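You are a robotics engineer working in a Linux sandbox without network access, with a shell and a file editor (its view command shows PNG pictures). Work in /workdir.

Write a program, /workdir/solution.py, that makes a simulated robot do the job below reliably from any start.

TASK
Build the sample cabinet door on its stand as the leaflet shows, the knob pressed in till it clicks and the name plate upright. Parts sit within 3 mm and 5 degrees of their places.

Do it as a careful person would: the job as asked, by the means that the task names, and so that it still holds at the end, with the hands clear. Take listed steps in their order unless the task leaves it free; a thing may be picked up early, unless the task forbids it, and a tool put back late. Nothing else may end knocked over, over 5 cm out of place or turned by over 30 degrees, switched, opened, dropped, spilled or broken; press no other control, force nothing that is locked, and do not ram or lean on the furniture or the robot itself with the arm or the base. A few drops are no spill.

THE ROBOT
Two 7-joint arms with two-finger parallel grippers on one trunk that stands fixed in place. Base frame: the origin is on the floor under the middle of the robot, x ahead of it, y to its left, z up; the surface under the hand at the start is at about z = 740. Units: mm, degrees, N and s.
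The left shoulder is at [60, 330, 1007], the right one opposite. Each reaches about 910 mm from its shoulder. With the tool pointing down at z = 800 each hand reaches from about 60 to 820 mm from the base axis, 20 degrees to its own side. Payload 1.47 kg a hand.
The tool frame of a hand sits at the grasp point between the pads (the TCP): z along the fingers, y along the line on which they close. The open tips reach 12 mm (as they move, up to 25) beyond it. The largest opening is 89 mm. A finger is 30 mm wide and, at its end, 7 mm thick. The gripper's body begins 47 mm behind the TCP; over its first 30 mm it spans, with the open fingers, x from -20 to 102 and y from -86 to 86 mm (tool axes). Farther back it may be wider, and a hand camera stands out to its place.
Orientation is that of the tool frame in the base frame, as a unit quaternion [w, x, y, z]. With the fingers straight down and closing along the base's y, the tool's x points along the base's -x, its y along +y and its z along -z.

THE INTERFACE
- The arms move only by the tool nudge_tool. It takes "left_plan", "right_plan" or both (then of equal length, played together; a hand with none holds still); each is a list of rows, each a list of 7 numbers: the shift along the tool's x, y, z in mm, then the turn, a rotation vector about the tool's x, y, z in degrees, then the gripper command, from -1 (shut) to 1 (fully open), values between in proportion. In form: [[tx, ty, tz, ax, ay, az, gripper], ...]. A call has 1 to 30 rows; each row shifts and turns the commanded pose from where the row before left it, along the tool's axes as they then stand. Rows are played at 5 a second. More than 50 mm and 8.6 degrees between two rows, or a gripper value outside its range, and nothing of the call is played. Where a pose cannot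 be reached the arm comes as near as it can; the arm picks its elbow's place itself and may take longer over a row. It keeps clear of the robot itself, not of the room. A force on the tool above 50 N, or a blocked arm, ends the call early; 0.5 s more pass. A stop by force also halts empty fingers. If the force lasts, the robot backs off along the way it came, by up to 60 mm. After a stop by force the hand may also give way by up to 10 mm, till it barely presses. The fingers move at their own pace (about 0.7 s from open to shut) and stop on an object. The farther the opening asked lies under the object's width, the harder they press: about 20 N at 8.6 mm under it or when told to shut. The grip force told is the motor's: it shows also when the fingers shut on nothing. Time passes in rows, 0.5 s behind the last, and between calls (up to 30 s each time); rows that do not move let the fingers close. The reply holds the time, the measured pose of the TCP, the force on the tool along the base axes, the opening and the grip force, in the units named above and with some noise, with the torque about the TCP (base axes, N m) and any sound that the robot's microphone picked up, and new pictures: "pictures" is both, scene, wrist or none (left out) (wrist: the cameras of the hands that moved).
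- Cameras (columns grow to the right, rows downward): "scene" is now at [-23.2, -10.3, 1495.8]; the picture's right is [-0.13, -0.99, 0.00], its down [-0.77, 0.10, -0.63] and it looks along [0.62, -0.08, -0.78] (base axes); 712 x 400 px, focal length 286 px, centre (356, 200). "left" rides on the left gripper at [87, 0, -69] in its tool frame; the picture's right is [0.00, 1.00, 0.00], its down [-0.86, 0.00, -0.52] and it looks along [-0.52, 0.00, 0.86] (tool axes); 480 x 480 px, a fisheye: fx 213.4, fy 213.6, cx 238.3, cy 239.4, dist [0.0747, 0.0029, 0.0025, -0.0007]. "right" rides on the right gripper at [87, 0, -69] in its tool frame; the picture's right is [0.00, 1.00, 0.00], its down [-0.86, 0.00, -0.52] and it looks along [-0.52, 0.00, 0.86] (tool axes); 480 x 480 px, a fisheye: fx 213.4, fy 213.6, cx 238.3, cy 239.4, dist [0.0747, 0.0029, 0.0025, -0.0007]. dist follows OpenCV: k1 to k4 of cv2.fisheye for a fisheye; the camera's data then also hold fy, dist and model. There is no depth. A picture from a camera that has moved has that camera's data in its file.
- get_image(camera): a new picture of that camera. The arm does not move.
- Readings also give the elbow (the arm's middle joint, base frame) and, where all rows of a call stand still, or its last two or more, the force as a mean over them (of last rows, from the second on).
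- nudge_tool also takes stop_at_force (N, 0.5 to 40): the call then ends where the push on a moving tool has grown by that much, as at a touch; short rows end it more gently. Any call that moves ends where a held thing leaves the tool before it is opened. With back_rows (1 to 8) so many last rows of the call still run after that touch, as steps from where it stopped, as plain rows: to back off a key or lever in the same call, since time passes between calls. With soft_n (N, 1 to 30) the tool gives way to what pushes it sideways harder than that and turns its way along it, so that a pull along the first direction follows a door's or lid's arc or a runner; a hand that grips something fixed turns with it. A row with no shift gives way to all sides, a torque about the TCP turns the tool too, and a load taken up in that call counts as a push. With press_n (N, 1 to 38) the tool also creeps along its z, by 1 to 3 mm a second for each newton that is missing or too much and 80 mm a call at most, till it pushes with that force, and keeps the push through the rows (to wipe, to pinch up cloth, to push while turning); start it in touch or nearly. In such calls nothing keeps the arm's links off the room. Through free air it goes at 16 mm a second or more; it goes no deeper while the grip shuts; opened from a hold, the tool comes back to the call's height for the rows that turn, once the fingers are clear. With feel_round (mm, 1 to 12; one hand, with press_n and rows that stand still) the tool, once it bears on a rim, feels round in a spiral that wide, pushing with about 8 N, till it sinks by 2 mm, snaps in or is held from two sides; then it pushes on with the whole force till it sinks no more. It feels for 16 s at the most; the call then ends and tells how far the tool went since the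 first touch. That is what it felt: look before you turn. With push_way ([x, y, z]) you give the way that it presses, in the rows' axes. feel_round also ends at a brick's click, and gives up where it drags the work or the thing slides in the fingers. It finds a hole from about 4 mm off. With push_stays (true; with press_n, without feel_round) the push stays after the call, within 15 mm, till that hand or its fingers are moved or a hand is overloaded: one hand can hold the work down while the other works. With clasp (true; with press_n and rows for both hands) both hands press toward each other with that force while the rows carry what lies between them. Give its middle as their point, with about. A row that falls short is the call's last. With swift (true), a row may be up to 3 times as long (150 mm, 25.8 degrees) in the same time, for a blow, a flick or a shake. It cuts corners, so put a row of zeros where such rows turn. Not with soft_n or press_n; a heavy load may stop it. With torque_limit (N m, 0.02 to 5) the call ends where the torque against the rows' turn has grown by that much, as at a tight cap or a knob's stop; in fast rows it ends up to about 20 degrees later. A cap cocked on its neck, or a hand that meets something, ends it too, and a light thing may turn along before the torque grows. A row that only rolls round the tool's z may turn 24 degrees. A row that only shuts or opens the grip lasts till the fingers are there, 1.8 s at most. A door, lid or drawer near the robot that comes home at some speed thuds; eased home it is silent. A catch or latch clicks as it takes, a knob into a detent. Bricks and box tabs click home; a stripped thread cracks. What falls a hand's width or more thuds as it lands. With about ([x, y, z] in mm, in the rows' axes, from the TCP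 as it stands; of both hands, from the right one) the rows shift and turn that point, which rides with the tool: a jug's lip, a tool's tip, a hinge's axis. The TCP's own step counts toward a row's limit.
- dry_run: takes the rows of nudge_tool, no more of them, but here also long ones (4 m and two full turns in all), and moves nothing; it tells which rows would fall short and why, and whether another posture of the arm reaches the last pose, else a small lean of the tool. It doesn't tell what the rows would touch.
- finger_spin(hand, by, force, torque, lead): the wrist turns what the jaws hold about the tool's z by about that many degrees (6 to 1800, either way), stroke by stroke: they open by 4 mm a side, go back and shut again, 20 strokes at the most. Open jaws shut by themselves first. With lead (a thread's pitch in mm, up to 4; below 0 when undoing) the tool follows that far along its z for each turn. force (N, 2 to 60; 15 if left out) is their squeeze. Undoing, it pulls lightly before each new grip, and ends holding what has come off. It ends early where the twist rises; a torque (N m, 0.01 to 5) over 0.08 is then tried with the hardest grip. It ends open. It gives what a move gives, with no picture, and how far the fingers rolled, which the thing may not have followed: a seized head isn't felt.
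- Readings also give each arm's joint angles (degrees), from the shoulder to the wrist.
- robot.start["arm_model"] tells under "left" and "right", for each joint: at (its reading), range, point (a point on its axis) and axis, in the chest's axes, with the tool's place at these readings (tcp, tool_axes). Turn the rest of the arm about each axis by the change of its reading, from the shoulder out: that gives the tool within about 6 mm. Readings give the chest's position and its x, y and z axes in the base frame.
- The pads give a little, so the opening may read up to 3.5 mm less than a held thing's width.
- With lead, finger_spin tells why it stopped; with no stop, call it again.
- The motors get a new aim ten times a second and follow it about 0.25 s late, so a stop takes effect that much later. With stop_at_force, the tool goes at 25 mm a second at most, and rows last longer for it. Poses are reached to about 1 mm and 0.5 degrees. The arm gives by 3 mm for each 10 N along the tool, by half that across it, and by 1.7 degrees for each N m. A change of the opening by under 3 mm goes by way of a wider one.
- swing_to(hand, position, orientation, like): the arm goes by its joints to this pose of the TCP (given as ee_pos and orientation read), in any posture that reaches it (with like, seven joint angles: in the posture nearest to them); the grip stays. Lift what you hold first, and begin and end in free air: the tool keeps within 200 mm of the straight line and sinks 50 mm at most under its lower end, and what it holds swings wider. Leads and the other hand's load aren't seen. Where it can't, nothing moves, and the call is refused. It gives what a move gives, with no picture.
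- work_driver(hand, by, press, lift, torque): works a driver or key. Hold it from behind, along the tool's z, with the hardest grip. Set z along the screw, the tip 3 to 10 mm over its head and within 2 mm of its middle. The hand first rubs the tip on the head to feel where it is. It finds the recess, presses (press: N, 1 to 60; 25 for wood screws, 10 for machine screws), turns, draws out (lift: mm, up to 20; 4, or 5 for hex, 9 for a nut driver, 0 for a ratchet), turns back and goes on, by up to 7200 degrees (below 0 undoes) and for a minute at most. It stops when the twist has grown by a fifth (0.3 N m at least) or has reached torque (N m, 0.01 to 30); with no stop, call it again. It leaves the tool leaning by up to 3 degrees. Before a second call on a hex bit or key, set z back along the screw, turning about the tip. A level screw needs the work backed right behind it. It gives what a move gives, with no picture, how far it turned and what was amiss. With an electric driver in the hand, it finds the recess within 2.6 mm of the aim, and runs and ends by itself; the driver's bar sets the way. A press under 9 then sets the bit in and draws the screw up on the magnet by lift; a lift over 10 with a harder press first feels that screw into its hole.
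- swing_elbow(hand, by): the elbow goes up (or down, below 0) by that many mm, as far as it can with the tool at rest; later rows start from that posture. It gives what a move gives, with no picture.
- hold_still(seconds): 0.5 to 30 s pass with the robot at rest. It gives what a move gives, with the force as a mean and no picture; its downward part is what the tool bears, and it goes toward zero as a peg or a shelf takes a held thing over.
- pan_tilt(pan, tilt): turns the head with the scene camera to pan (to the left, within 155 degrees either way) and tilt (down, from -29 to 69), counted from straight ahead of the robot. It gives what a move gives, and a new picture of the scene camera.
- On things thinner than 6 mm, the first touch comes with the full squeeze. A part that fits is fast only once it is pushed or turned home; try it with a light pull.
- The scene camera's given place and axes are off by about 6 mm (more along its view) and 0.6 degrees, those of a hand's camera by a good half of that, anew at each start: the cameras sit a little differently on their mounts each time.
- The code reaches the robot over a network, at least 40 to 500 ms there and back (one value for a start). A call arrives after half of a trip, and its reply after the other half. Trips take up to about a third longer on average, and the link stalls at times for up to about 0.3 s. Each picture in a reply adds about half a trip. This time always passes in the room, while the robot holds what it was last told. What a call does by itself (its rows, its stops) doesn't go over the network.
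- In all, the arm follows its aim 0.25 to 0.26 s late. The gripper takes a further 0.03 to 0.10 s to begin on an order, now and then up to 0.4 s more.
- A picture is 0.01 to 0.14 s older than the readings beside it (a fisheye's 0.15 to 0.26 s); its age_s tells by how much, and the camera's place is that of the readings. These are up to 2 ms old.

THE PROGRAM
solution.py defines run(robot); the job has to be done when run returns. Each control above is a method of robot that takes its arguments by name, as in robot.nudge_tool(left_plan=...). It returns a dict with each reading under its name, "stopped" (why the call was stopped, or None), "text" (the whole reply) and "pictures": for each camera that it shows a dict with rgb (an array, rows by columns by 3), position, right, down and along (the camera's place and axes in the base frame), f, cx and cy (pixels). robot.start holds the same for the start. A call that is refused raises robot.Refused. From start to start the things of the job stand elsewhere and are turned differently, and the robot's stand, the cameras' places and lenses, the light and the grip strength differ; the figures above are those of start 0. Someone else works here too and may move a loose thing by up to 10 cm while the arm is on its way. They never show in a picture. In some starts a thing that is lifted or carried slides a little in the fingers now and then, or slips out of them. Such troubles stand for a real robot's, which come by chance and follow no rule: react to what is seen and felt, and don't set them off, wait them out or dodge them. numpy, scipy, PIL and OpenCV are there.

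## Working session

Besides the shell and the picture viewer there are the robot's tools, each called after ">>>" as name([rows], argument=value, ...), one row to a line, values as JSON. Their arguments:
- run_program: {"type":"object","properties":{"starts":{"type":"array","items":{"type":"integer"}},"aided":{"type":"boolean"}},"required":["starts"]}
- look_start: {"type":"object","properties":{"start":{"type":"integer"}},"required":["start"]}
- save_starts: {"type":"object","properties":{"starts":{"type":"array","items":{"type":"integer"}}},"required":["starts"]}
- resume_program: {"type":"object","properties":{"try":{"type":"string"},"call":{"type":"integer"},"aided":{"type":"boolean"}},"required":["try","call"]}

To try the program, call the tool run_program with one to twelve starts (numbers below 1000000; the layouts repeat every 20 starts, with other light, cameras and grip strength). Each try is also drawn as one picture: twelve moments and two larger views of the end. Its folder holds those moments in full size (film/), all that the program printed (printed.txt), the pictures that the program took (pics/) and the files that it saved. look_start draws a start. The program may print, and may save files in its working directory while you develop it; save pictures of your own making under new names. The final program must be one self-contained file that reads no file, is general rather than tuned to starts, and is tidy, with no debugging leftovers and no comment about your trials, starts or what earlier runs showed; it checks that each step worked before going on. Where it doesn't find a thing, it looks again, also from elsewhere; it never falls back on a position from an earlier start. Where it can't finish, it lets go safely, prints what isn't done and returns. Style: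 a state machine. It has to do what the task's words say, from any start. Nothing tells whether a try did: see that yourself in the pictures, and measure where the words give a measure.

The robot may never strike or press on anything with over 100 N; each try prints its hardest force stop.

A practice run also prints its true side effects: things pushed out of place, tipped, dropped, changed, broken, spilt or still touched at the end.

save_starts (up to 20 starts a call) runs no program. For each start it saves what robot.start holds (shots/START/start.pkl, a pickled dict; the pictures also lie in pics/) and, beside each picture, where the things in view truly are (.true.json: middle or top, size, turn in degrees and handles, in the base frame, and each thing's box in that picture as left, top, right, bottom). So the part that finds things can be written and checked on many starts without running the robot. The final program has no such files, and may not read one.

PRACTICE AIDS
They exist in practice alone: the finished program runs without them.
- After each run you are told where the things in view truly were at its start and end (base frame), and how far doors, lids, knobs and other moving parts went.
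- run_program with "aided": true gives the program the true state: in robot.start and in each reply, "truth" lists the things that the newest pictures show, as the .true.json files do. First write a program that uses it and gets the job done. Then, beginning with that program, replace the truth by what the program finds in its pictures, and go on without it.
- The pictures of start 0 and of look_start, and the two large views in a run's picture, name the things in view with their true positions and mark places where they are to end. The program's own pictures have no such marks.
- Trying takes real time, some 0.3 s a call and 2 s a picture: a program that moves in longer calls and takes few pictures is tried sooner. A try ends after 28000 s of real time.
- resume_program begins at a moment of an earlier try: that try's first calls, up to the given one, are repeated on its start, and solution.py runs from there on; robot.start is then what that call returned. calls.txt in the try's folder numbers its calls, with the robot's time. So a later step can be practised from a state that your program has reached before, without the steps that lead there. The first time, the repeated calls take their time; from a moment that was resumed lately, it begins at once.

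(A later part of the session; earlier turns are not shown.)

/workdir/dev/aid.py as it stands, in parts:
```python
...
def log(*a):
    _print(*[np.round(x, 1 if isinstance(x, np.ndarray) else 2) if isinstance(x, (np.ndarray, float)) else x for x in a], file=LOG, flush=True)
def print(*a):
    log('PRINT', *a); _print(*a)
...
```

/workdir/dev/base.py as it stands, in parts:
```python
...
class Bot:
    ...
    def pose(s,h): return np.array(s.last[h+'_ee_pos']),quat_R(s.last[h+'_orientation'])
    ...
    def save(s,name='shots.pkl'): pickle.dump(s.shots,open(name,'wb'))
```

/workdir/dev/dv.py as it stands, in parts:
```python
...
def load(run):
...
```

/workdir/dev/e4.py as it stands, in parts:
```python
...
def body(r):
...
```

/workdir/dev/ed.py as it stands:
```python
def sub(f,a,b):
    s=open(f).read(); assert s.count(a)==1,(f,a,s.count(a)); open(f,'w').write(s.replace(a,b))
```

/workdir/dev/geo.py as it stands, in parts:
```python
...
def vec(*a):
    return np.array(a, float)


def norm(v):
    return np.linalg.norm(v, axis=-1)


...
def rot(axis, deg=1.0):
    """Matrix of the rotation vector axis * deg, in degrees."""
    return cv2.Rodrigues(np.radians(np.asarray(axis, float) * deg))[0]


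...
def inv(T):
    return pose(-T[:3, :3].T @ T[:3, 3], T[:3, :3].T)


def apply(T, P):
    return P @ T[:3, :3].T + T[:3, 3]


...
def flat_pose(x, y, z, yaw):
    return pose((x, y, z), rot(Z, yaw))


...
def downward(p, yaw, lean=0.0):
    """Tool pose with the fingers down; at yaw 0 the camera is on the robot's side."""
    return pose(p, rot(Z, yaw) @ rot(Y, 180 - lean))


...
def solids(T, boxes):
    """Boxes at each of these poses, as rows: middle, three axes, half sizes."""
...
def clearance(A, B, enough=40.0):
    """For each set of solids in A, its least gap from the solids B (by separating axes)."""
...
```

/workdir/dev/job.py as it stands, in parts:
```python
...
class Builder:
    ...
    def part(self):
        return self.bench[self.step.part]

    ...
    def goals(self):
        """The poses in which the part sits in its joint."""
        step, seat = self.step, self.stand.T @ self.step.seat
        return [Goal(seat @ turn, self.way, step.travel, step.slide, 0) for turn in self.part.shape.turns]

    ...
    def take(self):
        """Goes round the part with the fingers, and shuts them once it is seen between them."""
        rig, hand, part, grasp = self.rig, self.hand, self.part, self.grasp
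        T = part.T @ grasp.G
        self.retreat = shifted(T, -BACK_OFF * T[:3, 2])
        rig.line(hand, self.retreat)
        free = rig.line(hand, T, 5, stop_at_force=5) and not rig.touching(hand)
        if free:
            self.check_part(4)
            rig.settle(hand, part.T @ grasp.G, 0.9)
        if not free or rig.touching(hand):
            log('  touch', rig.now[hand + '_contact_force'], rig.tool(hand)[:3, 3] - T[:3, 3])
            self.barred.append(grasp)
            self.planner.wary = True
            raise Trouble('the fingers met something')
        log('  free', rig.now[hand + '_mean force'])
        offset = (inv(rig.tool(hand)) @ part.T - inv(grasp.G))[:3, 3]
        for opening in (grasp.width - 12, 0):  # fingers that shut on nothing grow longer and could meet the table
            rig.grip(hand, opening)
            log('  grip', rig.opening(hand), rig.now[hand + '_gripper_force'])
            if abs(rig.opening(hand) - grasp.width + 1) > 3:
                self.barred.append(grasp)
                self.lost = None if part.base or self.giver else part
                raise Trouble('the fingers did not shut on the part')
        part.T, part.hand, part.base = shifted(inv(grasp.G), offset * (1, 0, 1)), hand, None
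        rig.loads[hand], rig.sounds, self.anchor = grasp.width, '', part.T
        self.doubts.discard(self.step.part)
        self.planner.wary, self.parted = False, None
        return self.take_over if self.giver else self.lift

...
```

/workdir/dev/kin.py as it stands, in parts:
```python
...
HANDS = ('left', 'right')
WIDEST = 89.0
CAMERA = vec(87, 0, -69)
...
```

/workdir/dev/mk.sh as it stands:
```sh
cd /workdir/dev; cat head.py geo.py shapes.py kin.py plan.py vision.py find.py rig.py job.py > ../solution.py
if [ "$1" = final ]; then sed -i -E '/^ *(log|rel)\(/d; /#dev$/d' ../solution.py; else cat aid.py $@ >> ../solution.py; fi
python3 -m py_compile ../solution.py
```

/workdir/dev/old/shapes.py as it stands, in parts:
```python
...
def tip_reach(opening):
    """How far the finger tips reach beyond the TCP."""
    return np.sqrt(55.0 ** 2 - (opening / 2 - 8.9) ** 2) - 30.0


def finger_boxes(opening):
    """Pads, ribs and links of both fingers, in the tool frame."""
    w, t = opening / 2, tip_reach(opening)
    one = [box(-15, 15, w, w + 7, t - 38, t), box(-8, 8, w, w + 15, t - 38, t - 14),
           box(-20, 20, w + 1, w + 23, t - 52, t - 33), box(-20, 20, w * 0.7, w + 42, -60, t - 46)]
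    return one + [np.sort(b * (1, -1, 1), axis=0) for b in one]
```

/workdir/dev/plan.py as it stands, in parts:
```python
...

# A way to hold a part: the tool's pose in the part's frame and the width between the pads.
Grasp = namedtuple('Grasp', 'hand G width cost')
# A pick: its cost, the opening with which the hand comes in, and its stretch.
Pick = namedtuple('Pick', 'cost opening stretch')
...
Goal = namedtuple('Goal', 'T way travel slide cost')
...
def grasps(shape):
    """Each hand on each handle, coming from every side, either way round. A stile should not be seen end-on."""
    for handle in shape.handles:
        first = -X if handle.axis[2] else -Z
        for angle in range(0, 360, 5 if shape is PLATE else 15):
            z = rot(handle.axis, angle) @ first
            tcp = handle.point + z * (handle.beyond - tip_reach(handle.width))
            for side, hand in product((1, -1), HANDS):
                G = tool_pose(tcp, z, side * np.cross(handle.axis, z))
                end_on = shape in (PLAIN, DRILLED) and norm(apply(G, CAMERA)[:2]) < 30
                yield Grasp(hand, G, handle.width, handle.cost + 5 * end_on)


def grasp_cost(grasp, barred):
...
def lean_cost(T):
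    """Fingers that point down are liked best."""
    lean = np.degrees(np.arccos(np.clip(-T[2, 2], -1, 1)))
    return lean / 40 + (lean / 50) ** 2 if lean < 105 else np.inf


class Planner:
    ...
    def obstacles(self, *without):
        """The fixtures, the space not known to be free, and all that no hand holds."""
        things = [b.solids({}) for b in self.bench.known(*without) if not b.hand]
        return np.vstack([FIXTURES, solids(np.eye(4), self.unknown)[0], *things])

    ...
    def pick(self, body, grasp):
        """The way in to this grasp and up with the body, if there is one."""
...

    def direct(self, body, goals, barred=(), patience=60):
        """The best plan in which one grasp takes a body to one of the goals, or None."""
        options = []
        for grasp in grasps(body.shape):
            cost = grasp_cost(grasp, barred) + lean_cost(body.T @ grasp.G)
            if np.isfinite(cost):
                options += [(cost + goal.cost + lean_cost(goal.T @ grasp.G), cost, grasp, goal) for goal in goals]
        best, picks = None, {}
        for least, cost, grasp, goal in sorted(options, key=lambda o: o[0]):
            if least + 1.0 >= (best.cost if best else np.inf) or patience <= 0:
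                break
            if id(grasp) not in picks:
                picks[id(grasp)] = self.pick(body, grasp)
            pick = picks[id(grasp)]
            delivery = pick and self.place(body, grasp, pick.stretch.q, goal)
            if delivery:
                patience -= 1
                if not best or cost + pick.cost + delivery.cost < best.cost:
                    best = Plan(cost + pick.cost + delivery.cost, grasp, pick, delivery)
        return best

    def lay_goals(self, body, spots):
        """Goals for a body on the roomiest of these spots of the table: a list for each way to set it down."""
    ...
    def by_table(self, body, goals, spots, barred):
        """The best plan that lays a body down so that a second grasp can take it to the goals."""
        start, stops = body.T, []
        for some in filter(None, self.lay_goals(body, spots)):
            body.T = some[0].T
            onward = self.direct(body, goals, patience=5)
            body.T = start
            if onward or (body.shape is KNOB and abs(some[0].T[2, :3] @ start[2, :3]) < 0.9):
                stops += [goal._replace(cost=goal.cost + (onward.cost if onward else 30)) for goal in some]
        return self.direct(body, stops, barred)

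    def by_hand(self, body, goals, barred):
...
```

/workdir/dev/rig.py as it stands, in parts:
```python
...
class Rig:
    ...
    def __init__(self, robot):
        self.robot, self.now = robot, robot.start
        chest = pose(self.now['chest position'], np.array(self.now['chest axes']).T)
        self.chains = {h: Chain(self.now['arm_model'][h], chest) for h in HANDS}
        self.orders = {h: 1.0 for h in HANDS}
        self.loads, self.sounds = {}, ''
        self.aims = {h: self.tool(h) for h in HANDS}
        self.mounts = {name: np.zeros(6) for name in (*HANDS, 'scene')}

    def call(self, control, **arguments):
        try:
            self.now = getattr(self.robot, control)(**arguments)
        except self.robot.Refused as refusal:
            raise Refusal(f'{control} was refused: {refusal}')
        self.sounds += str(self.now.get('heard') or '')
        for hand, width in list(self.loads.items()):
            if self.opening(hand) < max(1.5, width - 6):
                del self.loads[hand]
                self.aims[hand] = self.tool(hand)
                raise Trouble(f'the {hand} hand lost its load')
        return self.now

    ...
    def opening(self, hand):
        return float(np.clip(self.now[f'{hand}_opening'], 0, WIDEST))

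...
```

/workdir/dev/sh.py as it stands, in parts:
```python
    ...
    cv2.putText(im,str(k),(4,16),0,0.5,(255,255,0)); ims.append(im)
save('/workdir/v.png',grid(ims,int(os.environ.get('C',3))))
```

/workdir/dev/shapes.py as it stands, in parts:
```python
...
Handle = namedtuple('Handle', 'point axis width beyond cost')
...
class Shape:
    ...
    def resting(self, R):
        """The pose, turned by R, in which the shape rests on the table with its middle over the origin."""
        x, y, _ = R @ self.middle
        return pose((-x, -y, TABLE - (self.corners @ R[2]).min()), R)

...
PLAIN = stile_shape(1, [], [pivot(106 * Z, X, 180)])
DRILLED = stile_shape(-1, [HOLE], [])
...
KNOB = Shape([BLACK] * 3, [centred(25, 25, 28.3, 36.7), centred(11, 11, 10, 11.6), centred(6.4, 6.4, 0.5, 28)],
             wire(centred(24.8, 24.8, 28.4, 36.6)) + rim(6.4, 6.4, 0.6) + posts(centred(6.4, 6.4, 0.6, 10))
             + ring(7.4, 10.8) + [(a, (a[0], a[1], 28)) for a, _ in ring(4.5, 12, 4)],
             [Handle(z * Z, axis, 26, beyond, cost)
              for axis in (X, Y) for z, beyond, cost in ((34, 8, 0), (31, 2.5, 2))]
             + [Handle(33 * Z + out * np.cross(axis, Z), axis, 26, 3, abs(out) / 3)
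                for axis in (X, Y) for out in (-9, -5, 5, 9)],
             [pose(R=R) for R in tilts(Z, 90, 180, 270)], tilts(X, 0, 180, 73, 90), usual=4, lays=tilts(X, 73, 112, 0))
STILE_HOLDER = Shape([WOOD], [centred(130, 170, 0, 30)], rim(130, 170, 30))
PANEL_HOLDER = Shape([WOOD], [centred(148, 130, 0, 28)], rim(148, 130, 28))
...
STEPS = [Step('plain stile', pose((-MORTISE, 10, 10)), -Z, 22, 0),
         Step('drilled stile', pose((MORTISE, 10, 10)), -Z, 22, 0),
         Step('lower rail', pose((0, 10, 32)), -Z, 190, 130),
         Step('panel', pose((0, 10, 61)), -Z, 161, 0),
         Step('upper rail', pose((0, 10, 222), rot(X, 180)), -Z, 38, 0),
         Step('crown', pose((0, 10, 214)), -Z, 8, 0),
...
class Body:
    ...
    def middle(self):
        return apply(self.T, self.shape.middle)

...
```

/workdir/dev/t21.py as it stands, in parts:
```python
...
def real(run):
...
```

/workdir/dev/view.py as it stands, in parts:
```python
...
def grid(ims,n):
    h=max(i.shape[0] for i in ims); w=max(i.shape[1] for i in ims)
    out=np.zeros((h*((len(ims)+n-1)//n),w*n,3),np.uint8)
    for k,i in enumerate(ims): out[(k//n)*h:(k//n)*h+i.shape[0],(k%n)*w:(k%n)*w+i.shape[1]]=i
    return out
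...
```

```bash
cd /workdir/dev; mkdir -p old/v040; cp head.py geo.py shapes.py kin.py plan.py vision.py find.py rig.py job.py aid.py old/v040/; cat geo.py; cat > t38.py <<'E'
# Monte Carlo: knob displaced and toppled on a recorded bench; is there a plan?
from t21 import *
def case(B,P,spots,late):
    S=B['stand'].T; b=B['knob']
    G=lambda st:[Goal(S@st.seat@u,S[:3,:3]@st.way,st.travel,st.slide,0) for u in B[st.part].shape.turns]
    for g in grasps(KNOB):
        if lean_cost(b.T@g.G)<3 and P.pick(b,g): return 'w%d'%g.width
    return 'NONE'
def toss(B,P,T0,rng):
    b=B['knob']; m=apply(T0,KNOB.middle); a=rng.uniform(0,2*np.pi); d=vec(np.cos(a),np.sin(a),0); L=rng.uniform(40,120)
    yaw=rng.uniform(0,360); best=None; O=P.obstacles(b)[1:]
    for s in np.arange(0,L,2.):
        T=flat_pose(*(m+s*d)[:2],0,yaw)@KNOB.resting(rot(X,73))
        if clearance(solids(T,KNOB.boxes),O)[0]<0.5:
            if best is not None: break
        else: best=T
    return best
if __name__=='__main__':
  from collections import Counter
  rng=np.random.default_rng(1); tot=Counter(); keepers=[]
  for run in sys.argv[1:]:
    B,P,spots=real(run); P.unknown=[]; S=B['stand'].T; b=B['knob']; T0=b.T
    early=any(l.startswith('== knob') for l in open(glob.glob('/workdir/runs/%03d_start%s/log.txt'%(int(run.split('.')[0]),run.split('.')[1]))[0]).read().split('== plain')[0].split('\n'))
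    if not early:
        for st in STEPS[:6]: B[st.part].T=S@st.seat
    c=Counter(); t=time.time()
    for k in range(int(os.environ.get('N',20))):
        b.T=toss(B,P,T0,rng)
        if b.T is None: continue
        r=case(B,P,spots,not early); c[r]+=1
        if r=='NONE': keepers.append((run,early,b.T))
    print(run,'early' if early else 'late',dict(c),'%.0fs'%(time.time()-t),flush=True); tot+=c
  print(tot); pickle.dump(keepers,open('/tmp/none.pkl','wb'))
E
export OMP_NUM_THREADS=1; time python3 t38.py 40.109 40.118 40.100 40.116 40.112 40.105 40.107 40.115
```

```text
# ---------------------------------------------------------------- geometry

X, Y, Z = np.eye(3)


def vec(*a):
    return np.array(a, float)


def norm(v):
    return np.linalg.norm(v, axis=-1)


def unit(v):
    return v / (norm(v)[..., None] + 1e-12)


def rot(axis, deg=1.0):
    """Matrix of the rotation vector axis * deg, in degrees."""
    return cv2.Rodrigues(np.radians(np.asarray(axis, float) * deg))[0]


def rotvec(R):
    return Rotation.from_matrix(R).as_rotvec(degrees=True)


def spins(axis, deg):
    """Rotation matrices about one axis (or one axis each) for an array of angles."""
    return Rotation.from_rotvec(np.radians(deg)[:, None] * axis).as_matrix()


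def turned(R, v):
    return (R @ v[..., None])[..., 0]


def back(R):
    return np.swapaxes(R, -1, -2)


def angle_about(axis, u, v):
    """The turn about axis that takes u toward v."""
    across = (u * v).sum(-1) - (axis * u).sum(-1) * (axis * v).sum(-1)
    return np.degrees(np.arctan2((axis * np.cross(u, v)).sum(-1), across))


def pose(p=(0, 0, 0), R=None):
    T = np.eye(4)
    T[:3, 3] = p
    if R is not None:
        T[:3, :3] = R
    return T


def inv(T):
    return pose(-T[:3, :3].T @ T[:3, 3], T[:3, :3].T)


def apply(T, P):
    return P @ T[:3, :3].T + T[:3, 3]


def shifted(T, d):
    return pose(T[:3, 3] + d, T[:3, :3])


def pivot(point, axis, deg):
    """The motion that turns about an axis through a point."""
    R = rot(axis, deg)
    return pose(point - R @ point, R)


def flat_pose(x, y, z, yaw):
    return pose((x, y, z), rot(Z, yaw))


def gap(A, B):
    """Distance (mm) and angle (degrees) between two poses."""
    c = (np.trace(A[:3, :3].T @ B[:3, :3]) - 1) / 2
    return norm(A[:3, 3] - B[:3, 3]), np.degrees(np.arccos(np.clip(c, -1, 1)))


def blend(A, B, t):
    turn = rotvec(A[:3, :3].T @ B[:3, :3])
    return pose(A[:3, 3] + t * (B[:3, 3] - A[:3, 3]), A[:3, :3] @ rot(turn, t))


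def sweep(T, d, step=8.0):
    """The poses that T passes through on a shift by d."""
    return np.array([shifted(T, d * t) for t in np.linspace(0, 1, int(norm(d) / step) + 2)])


def tool_pose(p, z, x):
    """Tool frame at p with the fingers along z and the camera's side toward x."""
    z = unit(np.asarray(z, float))
    x = unit(x - z * (x @ z))
    return pose(p, np.column_stack([x, np.cross(z, x), z]))


def downward(p, yaw, lean=0.0):
    """Tool pose with the fingers down; at yaw 0 the camera is on the robot's side."""
    return pose(p, rot(Z, yaw) @ rot(Y, 180 - lean))


def box(x0, x1, y0, y1, z0, z1):
    return np.array([[x0, y0, z0], [x1, y1, z1]], float)


def centred(sx, sy, z0, z1, x=0.0, y=0.0):
    return box(x - sx / 2, x + sx / 2, y - sy / 2, y + sy / 2, z0, z1)


def corners(b):
    return np.array([[b[i, 0], b[j, 1], b[k, 2]] for i in (0, 1) for j in (0, 1) for k in (0, 1)])


def solids(T, boxes):
    """Boxes at each of these poses, as rows: middle, three axes, half sizes."""
    T, boxes = np.reshape(T, (-1, 1, 4, 4)), np.reshape(boxes, (-1, 2, 3))
    out = np.empty((len(T), len(boxes), 5, 3))
    out[:, :, 0] = turned(T[..., :3, :3], boxes.mean(1)) + T[..., :3, 3]
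    out[:, :, 1:4] = back(T[..., :3, :3])
    out[:, :, 4] = (boxes[:, 1] - boxes[:, 0]) / 2
    return out


def clearance(A, B, enough=40.0):
    """For each set of solids in A, its least gap from the solids B (by separating axes)."""
    least, each, A = np.full(len(A), enough), A.shape[1], A.reshape(-1, 5, 3)
    d = A[:, None, 0] - B[None, :, 0]
    outside = np.maximum(np.abs(np.einsum('abk,bik->abi', d, B[:, 1:4], optimize=True)) - B[:, 4], 0)
    i, j = np.nonzero(norm(outside) - norm(A[:, 4])[:, None] < enough)
    a, b = A[i], B[j]
    mixed = np.cross(a[:, 1:4, None], b[:, None, 1:4]).reshape(-1, 9, 3)
    axes = np.hstack([a[:, 1:4], b[:, 1:4], unit(mixed + 1e-6 * a[:, 1:2])])
    extent = sum((np.abs(axes @ back(s[:, 1:4])) * s[:, 4:]).sum(2) for s in (a, b))
    np.minimum.at(least, i // each, (np.abs(turned(axes, d[i, j])) - extent).max(1))
    return least


def unhidden(eye, P, blocks):
    """Which points can be seen from the eye past these solids."""
    clear = np.ones(len(P), bool)
    for s in blocks:
        origin, D = s[1:4] @ (eye - s[0]), (P - eye) @ s[1:4].T + 1e-9
        t0, t1 = (-s[4] - origin) / D, (s[4] - origin) / D
        near, far = np.minimum(t0, t1).max(1), np.maximum(t0, t1).min(1)
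        clear &= (near > far) | (far < 0) | (near > 1)
    return clear


40.109 early {'w26': 12, 'NONE': 8} 3s
40.118 late {'NONE': 4, 'w26': 16} 2s
40.100 late {'NONE': 13, 'w26': 7} 5s
40.116 early {'w26': 9, 'NONE': 11} 3s
40.112 late {'w26': 16, 'NONE': 4} 2s
40.105 early {'w26': 12, 'NONE': 8} 3s
40.107 early {'w26': 15, 'NONE': 5} 2s
40.115 late {'w26': 18, 'NONE': 2} 1s
Counter({'w26': 105, 'NONE': 55})
real	0m28.446s
user	0m26.539s
sys	0m1.783s
```

```bash
cd /workdir/dev; cat ed.py; python3 - <<'E'
from ed import sub
sub('shapes.py',"""                for axis in (X, Y) for out in (-9, -5, 5, 9)],
""","""                for axis in (X, Y) for out in (-9, -5, 5, 9)]
             + [Handle(z * Z, axis, 15, beyond, 6) for axis in (X, Y) for z, beyond in ((7, 3.4), (2, 2))],
""")
sub('plan.py',"""                end_on = shape in (PLAIN, DRILLED) and norm(apply(G, CAMERA)[:2]) < 30
                yield Grasp(hand, G, handle.width, handle.cost + 5 * end_on)
""","""                end_on = shape in (PLAIN, DRILLED) and norm(apply(G, CAMERA)[:2]) < 30
                if clearance(solids(G, finger_boxes(handle.width + 1)), solids(np.eye(4), shape.boxes)[0])[0] > 0:
                    yield Grasp(hand, G, handle.width, handle.cost + 5 * end_on)
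""")
E
export OMP_NUM_THREADS=1; time python3 t38.py 40.109 40.118 40.100 40.116 40.112 40.105 40.107 40.115; python3 -c "
from dv import *
R=KNOB.resting(rot(X,73)); print(apply(R,np.array([[0,0,z] for z in (0,2,7,10.8,28,33.)])))"
```

```text
def sub(f,a,b):
    s=open(f).read(); assert s.count(a)==1,(f,a,s.count(a)); open(f,'w').write(s.replace(a,b))
40.109 early {'w26': 12, 'NONE': 5, 'w15': 3} 6s
40.118 late {'w15': 1, 'w26': 16, 'NONE': 3} 5s
40.100 late {'NONE': 13, 'w26': 7} 10s
40.116 early {'w26': 9, 'w15': 3, 'NONE': 8} 8s
40.112 late {'w26': 16, 'NONE': 4} 3s
40.105 early {'w26': 12, 'NONE': 6, 'w15': 2} 6s
40.107 early {'w26': 15, 'w15': 4, 'NONE': 1} 4s
40.115 late {'w26': 18, 'w15': 1, 'NONE': 1} 2s
Counter({'w26': 105, 'NONE': 41, 'w15': 14})
[[  0.    17.79 743.68]
 [  0.    15.87 744.26]
 [  0.    11.09 745.73]
 [  0.     7.46 746.84]
 [  0.    -8.99 751.87]
 [  0.   -13.77 753.33]]
real	0m52.182s
user	0m50.247s
sys	0m1.763s
```

```bash
cd /workdir/dev; cat > t39.py <<'E'
# draws the no-grasp cases from above
from t38 import *
def draw(O,extra,c,s=1.0,W=300):
    im=np.full((W,W,3),255,np.uint8)
    def poly(sol,col):
        C=sol[0]+(np.array(list(product((-1,1),repeat=3)))*sol[4])@sol[1:4]
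        uv=np.c_[-(C[:,1]-c[1]),-(C[:,0]-c[0])]*s+W/2
        cv2.polylines(im,[cv2.convexHull(uv.astype(np.int32))],True,col,1)
    for sol in O: poly(sol,(0,0,0) if sol[0,2]<775 else (0,0,255))
    for sol in extra: poly(sol,(255,0,0))
    cv2.rectangle(im,(0,0),(W-1,W-1),(0,200,0)); return im
def cases():
    cache={}
    for run,early,T in pickle.load(open('/tmp/none.pkl','rb')):
        if run not in cache:
            cache={run:real(run)}; B,P,spots=cache[run]; P.unknown=[]
            if not early:
                for st in STEPS[:6]: B[st.part].T=B['stand'].T@st.seat
        B,P,spots=cache[run]; B['knob'].T=T; yield run,B,P,spots
if __name__=='__main__':
    ims=[]
    for run,B,P,spots in cases():
        b=B['knob']; im=draw(P.obstacles(b)[1:],b.solids({}),b.middle,0.9,220); cv2.putText(im,'%s %d,%d'%(run[3:],*b.middle[:2]),(3,14),0,0.45,(0,120,0)); ims.append(im)
    save('/workdir/v.png',grid(ims,7))
E
export OMP_NUM_THREADS=1; python3 t39.py
```

```text
(no output)
```

View /workdir/v.png

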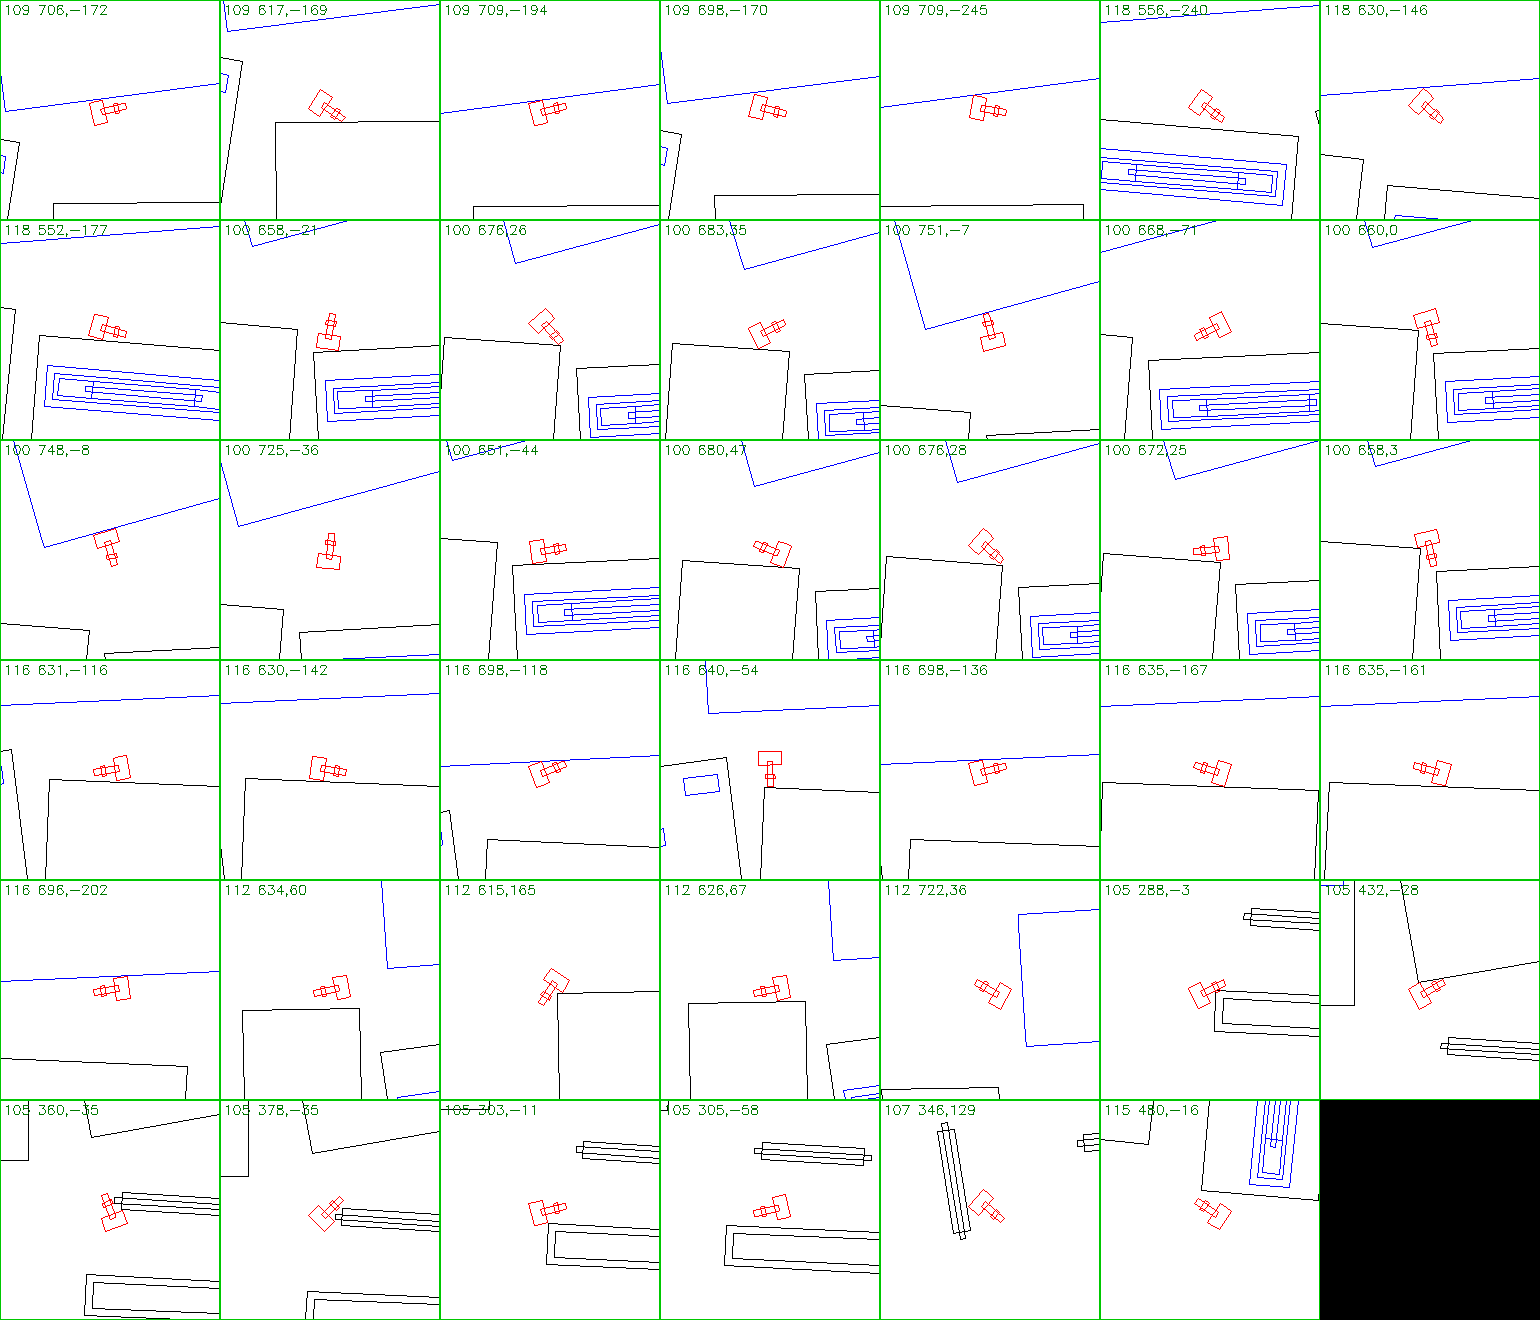

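```bash
cd /workdir/dev; cp old/v040/shapes.py old/v040/plan.py .; python3 - <<'E'
from ed import sub
sub('plan.py',"""# A way to hold a part: the tool's pose in the part's frame and the width between the pads.
Grasp = namedtuple('Grasp', 'hand G width cost')
""","""# A way to hold a part: the tool's pose in the part's frame, the width between the pads and how far that may be off.
Grasp = namedtuple('Grasp', 'hand G width play cost')
""")
sub('plan.py',"""                yield Grasp(hand, G, handle.width, handle.cost + 5 * end_on)
""","""                yield Grasp(hand, G, handle.width, 3, handle.cost + 5 * end_on)


def pinches(body):
    \"\"\"Rough grasps across the whole outline of a body as it lies, for one whose handles are hemmed in.\"\"\"
    P = apply(body.T, body.shape.points)
    for yaw, lean, aside in product(range(0, 360, 10), range(-40, 41, 10), range(-15, 16, 3)):
        height = P[:, 2].min() + 2 + 15 * abs(np.sin(np.radians(lean)))
        tips = downward(vec(*body.middle[:2], height) + rot(Z, yaw) @ X * aside, yaw, lean)
        x, y, z = apply(inv(tips), P).T
        width, covered = np.ptp(y), y[(np.abs(x) < 13) & (z < -1.5)]
        if len(covered) and width < min(np.ptp(covered) + 2, WIDEST - 8):
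            G = inv(body.T) @ tips @ pose((0, y.min() + width / 2, -tip_reach(width)))
            yield from (Grasp(hand, G, width, 0.4 * width, 8 + abs(aside) / 5) for hand in HANDS)
""")
sub('plan.py',"""    def direct(self, body, goals, barred=(), patience=60):""","""    def direct(self, body, goals, barred=(), patience=60, rough=False):""")
sub('plan.py',"""        options = []
        for grasp in grasps(body.shape):""","""        options = []
        for grasp in pinches(body) if rough else grasps(body.shape):""")
sub('plan.py',"""        return self.direct(body, stops, barred)
""","""        alike = [goal for goal in stops if goal.T[2, :3] @ start[2, :3] > 0.9]
        return self.direct(body, stops, barred) or self.direct(body, alike, barred, rough=True)
""")
sub('t38.py',"""    return 'NONE'
""","""    for g in pinches(b):
        if P.pick(b,g): return 'pinch'
    return 'NONE'
""")
sub('t38.py',"""    if not early:
""","""    early=early or bool(os.environ.get('EARLY'))
    if not early:
""")
E
export OMP_NUM_THREADS=1; EARLY=1 python3 t38.py 40.118 40.100 40.112;  time python3 t38.py 40.109 40.118 40.100 40.116 40.112 40.105 40.107 40.115; python3 t39.py
```

```text
40.118 early {'w26': 9, 'pinch': 10, 'NONE': 1} 8s
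40.100 early {'NONE': 5, 'w26': 12, 'pinch': 3} 22s
40.112 early {'pinch': 3, 'w26': 16, 'NONE': 1} 8s
Counter({'w26': 37, 'pinch': 16, 'NONE': 7})
40.109 early {'w26': 12, 'pinch': 8} 3s
40.118 late {'pinch': 4, 'w26': 16} 5s
40.100 late {'NONE': 6, 'pinch': 7, 'w26': 7} 31s
40.116 early {'w26': 9, 'pinch': 11} 5s
40.112 late {'w26': 16, 'pinch': 4} 4s
40.105 early {'w26': 12, 'pinch': 8} 4s
40.107 early {'w26': 15, 'pinch': 5} 4s
40.115 late {'w26': 18, 'pinch': 2} 1s
Counter({'w26': 105, 'pinch': 49, 'NONE': 6})
real	1m5.011s
user	1m2.918s
sys	0m1.830s
```

View /workdir/v.png

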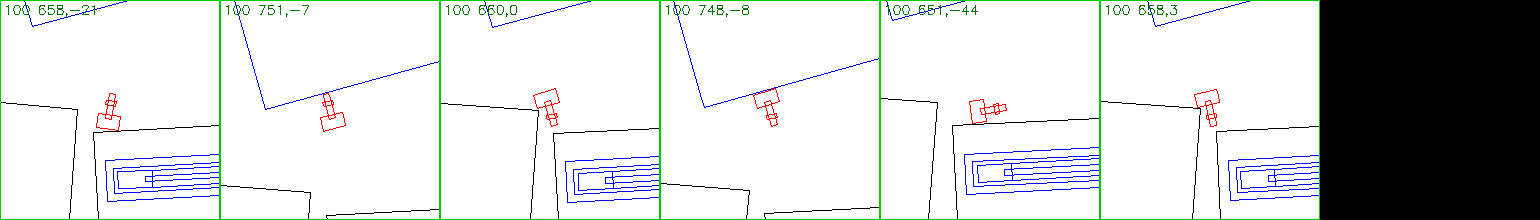

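```bash
cd /workdir/dev; python3 - <<'E'
from ed import sub
sub('job.py',"""            if abs(rig.opening(hand) - grasp.width + 1) > 3:""","""            if abs(rig.opening(hand) - grasp.width + 1) > grasp.play:""")
sub('job.py',"""        rig.loads[hand], rig.sounds, self.anchor = grasp.width, '', part.T""","""        rig.loads[hand], rig.sounds, self.anchor = max(1.5, grasp.width - grasp.play - 3), '', part.T""")
sub('rig.py',"""        for hand, width in list(self.loads.items()):
            if self.opening(hand) < max(1.5, width - 6):""","""        for hand, least in list(self.loads.items()):
            if self.opening(hand) < least:""")
sub('rig.py',"""        self.loads, self.sounds = {}, ''
""","""        self.loads = {}  # for each hand that holds something, the opening under which it has lost it
        self.sounds = ''
""")
E
cat > e13.py <<'E'


def drive(b, state):
    while state.__name__ not in ('choose', 'go_on', 'give_up'):
        try: state = state()
        except Trouble as t:
            print('trouble', t); b.troubles += 1; state = b.recover
def experiment(b):
    rng = np.random.default_rng(int(b.rig.now['chest position'][0] * 100 + b.rig.now['left_ee_pos'][0] * 10) % 1000)
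    b.early = []; b.todo = [STEPS[6]]; drive(b, b.survey); k = b.part; P = b.planner
    def go(plan, what):
        _, b.grasp, b.pick, b.delivery, b.relay = plan; b.hand = b.grasp.hand
        log('==', what, b.hand, b.grasp.width, b.grasp.play, b.pick.opening, plan.cost, 'lean', np.degrees(np.arccos(-0.99999 * (k.T @ b.grasp.G)[2, 2])))
        drive(b, b.reach)
    for cycle in range(12):
        b.troubles = 1
        if k.T is None: drive(b, b.survey)
        drive(b, b.examine)
        if k.T is None: continue
        O = P.obstacles(k)[1:]; room = clearance(k.solids({})[None], O)[0]
        log('KNOB', k.middle, k.T[2, 2], 'room', room); P.unknown = []
        if room < 15 or not 0.1 < k.T[2, 2] < 0.5:
            stops = P.lay_goals(k, b.spots)[0]
            plan = P.direct(k, stops, b.barred) or P.by_table(k, b.goals(), b.spots, b.barred)
            if plan: go(plan, 'FREE')
            else: log('NO PLAN')
            continue
        for _ in range(40):
            base = b.bench[rng.choice(['stand', 'stand', 'stile holder'])]; a = rng.uniform(0, 2 * np.pi); yaw = rng.uniform(0, 360)
            for s in np.arange(60, 200, 1.):
                T = flat_pose(*(base.middle[:2] + s * vec(np.cos(a), np.sin(a))), 0, yaw) @ KNOB.resting(rot(X, 73))
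                if clearance(solids(T, KNOB.boxes), O)[0] > 2.5: break
            T0, k.T = k.T, T
            easy = any(lean_cost(T @ g.G) < 3 and P.pick(k, g) for g in grasps(KNOB)); k.T = T0
            if easy: continue
            plan = P.direct(k, [Goal(T @ u, -Z, 0, 4.5, 0) for u in KNOB.turns if (T @ u)[2, :3] @ T0[2, :3] > 0.9], patience=3, rough=True)
            if plan: go(plan, 'WALL'); break
E
sh mk.sh e13.py
```

```text
(no output)
```

>>> run_program(starts=[9,16,5], aided=true)

```text
start 9: the program ran to its end; ended at 537 s after 281 calls; force stops 0; side effects: none; picture: runs/041_start9/film.png
truly, at the start (base frame, mm): sample stand middle [539.0, -229.0, 756.0], turned 90.0 degrees; plain stile middle [650.0, -36.0, 854.0], turned -98.0 degrees; drilled stile middle [607.0, 38.0, 854.0], turned -98.0 degrees; door rail middle [433.0, -436.0, 759.0], turned -85.0 degrees; door rail middle [426.0, -145.0, 759.0], turned -92.0 degrees; door panel middle [616.0, -463.0, 814.0], turned -97.0 degrees; crown moulding middle [345.0, -243.0, 751.0], turned -97.0 degrees; name plate middle [542.0, -454.0, 773.0], turned -97.0 degrees; square knob middle [656.0, -182.0, 758.0], turned 88.0 degrees; panel holder middle [581.0, -459.0, 754.0], turned -97.0 degrees; wick cup middle [566.0, -586.0, 769.0], turned -90.0 degrees; slate strip middle [526.0, 137.0, 746.0], turned -87.0 degrees; amber strip middle [576.0, 137.0, 746.0], turned -94.0 degrees; basil pot middle [671.0, -586.0, 791.0], turned -90.0 degrees; stile holder middle [597.0, 6.0, 755.0], turned -98.0 degrees; wick cup middle [566.0, -668.0, 769.0], turned -90.0 degrees
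truly, at the end (base frame, mm): sample stand middle [539.0, -229.0, 756.0], turned 90.0 degrees; plain stile middle [650.0, -36.0, 854.0], turned -98.0 degrees; drilled stile middle [607.0, 38.0, 854.0], turned -98.0 degrees; door rail middle [433.0, -436.0, 759.0], turned -85.0 degrees; door rail middle [426.0, -145.0, 759.0], turned -92.0 degrees; door panel middle [616.0, -463.0, 814.0], turned -97.0 degrees; crown moulding middle [345.0, -243.0, 751.0], turned -97.0 degrees; name plate middle [542.0, -454.0, 773.0], turned -97.0 degrees; square knob middle [629.0, -226.0, 758.0], turned -137.0 degrees; leaflet middle [834.0, -268.0, 873.0], turned -85.0 degrees; panel holder middle [581.0, -459.0, 754.0], turned -97.0 degrees; stile holder middle [597.0, 6.0, 755.0], turned -98.0 degrees; basil pot middle [671.0, -586.0, 791.0], turned -90.0 degrees; wick cup middle [566.0, -586.0, 769.0], turned -90.0 degrees; pearl strip middle [626.0, 137.0, 746.0], turned -88.0 degrees; amber strip middle [576.0, 137.0, 746.0], turned -94.0 degrees

start 16: the program crashed; ended at 661 s after 367 calls; force stops 0; side effects: sd knob on the floor; picture: runs/041_start16/film.png
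truly, at the start (base frame, mm): sample stand middle [552.0, -166.0, 756.0], turned -92.0 degrees; plain stile middle [623.0, 22.0, 854.0], turned -83.0 degrees; drilled stile middle [563.0, 81.0, 854.0], turned -83.0 degrees; door rail middle [377.0, -410.0, 759.0], turned 120.0 degrees; door rail middle [449.0, -112.0, 759.0], turned -82.0 degrees; door panel middle [606.0, -405.0, 814.0], turned -100.0 degrees; crown moulding middle [344.0, -51.0, 751.0], turned -103.0 degrees; name plate middle [532.0, -393.0, 773.0], turned -100.0 degrees; square knob middle [665.0, -154.0, 758.0], turned -108.0 degrees; panel holder middle [571.0, -399.0, 754.0], turned -100.0 degrees; slate strip middle [526.0, 187.0, 746.0], turned -87.0 degrees; stile holder middle [562.0, 48.0, 755.0], turned -83.0 degrees; amber strip middle [576.0, 187.0, 746.0], turned -94.0 degrees; wick cup middle [566.0, -536.0, 769.0], turned -90.0 degrees; pearl strip middle [626.0, 187.0, 746.0], turned -88.0 degrees; black strip middle [541.0, 327.0, 746.0], turned -88.0 degrees
truly, at the end (base frame, mm): sample stand middle [552.0, -166.0, 756.0], turned -92.0 degrees; plain stile middle [623.0, 22.0, 854.0], turned -83.0 degrees; drilled stile middle [563.0, 81.0, 854.0], turned -83.0 degrees; door rail middle [377.0, -410.0, 759.0], turned 120.0 degrees; door rail middle [449.0, -112.0, 759.0], turned -82.0 degrees; door panel middle [606.0, -405.0, 814.0], turned -100.0 degrees; crown moulding middle [344.0, -51.0, 751.0], turned -103.0 degrees; name plate middle [532.0, -393.0, 773.0], turned -100.0 degrees; square knob middle [-188.0, -694.0, 10.0], turned -116.0 degrees
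trouble no free route with the part
Traceback (most recent call last):
  File "solution.py", line 2036, in run
    try: experiment(b) if 'experiment' in globals() else b.run()
         ~~~~~~~~~~^^^
  File "solution.py", line 2057, in experiment
    O = P.obstacles(k)[1:]; room = clearance(k.solids({})[None], O)[0]
                                             ~~~~~~~~^^^^
  File "solution.py", line 347, in solids
    return solids(self.placed(tools), self.shape.boxes)[0]
                  ~~~~~~~~~~~^^^^^^^
  File "solution.py", line 344, in placed
    return tools[self.hand] @ self.T if self.hand else self.T
           ~~~~~^^^^^^^^^^^
KeyError: 'right'

start 5: the program crashed; ended at 745 s after 422 calls; force stops 0; side effects: none; picture: runs/041_start5/film.png
truly, at the start (base frame, mm): sample stand middle [525.0, -122.0, 756.0], turned 100.0 degrees; plain stile middle [558.0, 87.0, 854.0], turned -90.0 degrees; drilled stile middle [505.0, 153.0, 854.0], turned -90.0 degrees; door rail middle [333.0, -301.0, 759.0], turned 77.0 degrees; door rail middle [367.0, -105.0, 759.0], turned -93.0 degrees; door panel middle [594.0, -350.0, 814.0], turned -78.0 degrees; crown moulding middle [261.0, -116.0, 751.0], turned -92.0 degrees; name plate middle [520.0, -366.0, 773.0], turned -78.0 degrees; square knob middle [361.0, -2.0, 758.0], turned -137.0 degrees; stile holder middle [500.0, 120.0, 755.0], turned -90.0 degrees; slate strip middle [476.0, 237.0, 746.0], turned -87.0 degrees; amber strip middle [526.0, 237.0, 746.0], turned -94.0 degrees; panel holder middle [559.0, -357.0, 754.0], turned -78.0 degrees; pearl strip middle [576.0, 237.0, 746.0], turned -88.0 degrees; wick cup middle [516.0, -486.0, 769.0], turned -90.0 degrees; black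 strip middle [491.0, 377.0, 746.0], turned -88.0 degrees
truly, at the end (base frame, mm): sample stand middle [525.0, -122.0, 756.0], turned 100.0 degrees; plain stile middle [558.0, 87.0, 854.0], turned -90.0 degrees; drilled stile middle [505.0, 153.0, 854.0], turned -90.0 degrees; door rail middle [333.0, -301.0, 759.0], turned 77.0 degrees; door rail middle [367.0, -105.0, 759.0], turned -93.0 degrees; door panel middle [594.0, -350.0, 814.0], turned -78.0 degrees; crown moulding middle [261.0, -116.0, 751.0], turned -92.0 degrees; name plate middle [520.0, -366.0, 773.0], turned -78.0 degrees; square knob middle [640.0, -215.0, 750.0], turned -177.0 degrees; wick cup middle [516.0, -486.0, 769.0], turned -90.0 degrees; black strip middle [491.0, 377.0, 746.0], turned -88.0 degrees
trouble the fingers did not shut on the part
trouble the part has been moved
trouble no free route with the part
Traceback (most recent call last):
  File "solution.py", line 2036, in run
    try: experiment(b) if 'experiment' in globals() else b.run()
         ~~~~~~~~~~^^^
  File "solution.py", line 2057, in experiment
    O = P.obstacles(k)[1:]; room = clearance(k.solids({})[None], O)[0]
                                             ~~~~~~~~^^^^
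  File "solution.py", line 347, in solids
    return solids(self.placed(tools), self.shape.boxes)[0]
                  ~~~~~~~~~~~^^^^^^^
  File "solution.py", line 344, in placed
    return tools[self.hand] @ self.T if self.hand else self.T
           ~~~~~^^^^^^^^^^^
KeyError: 'right'
```

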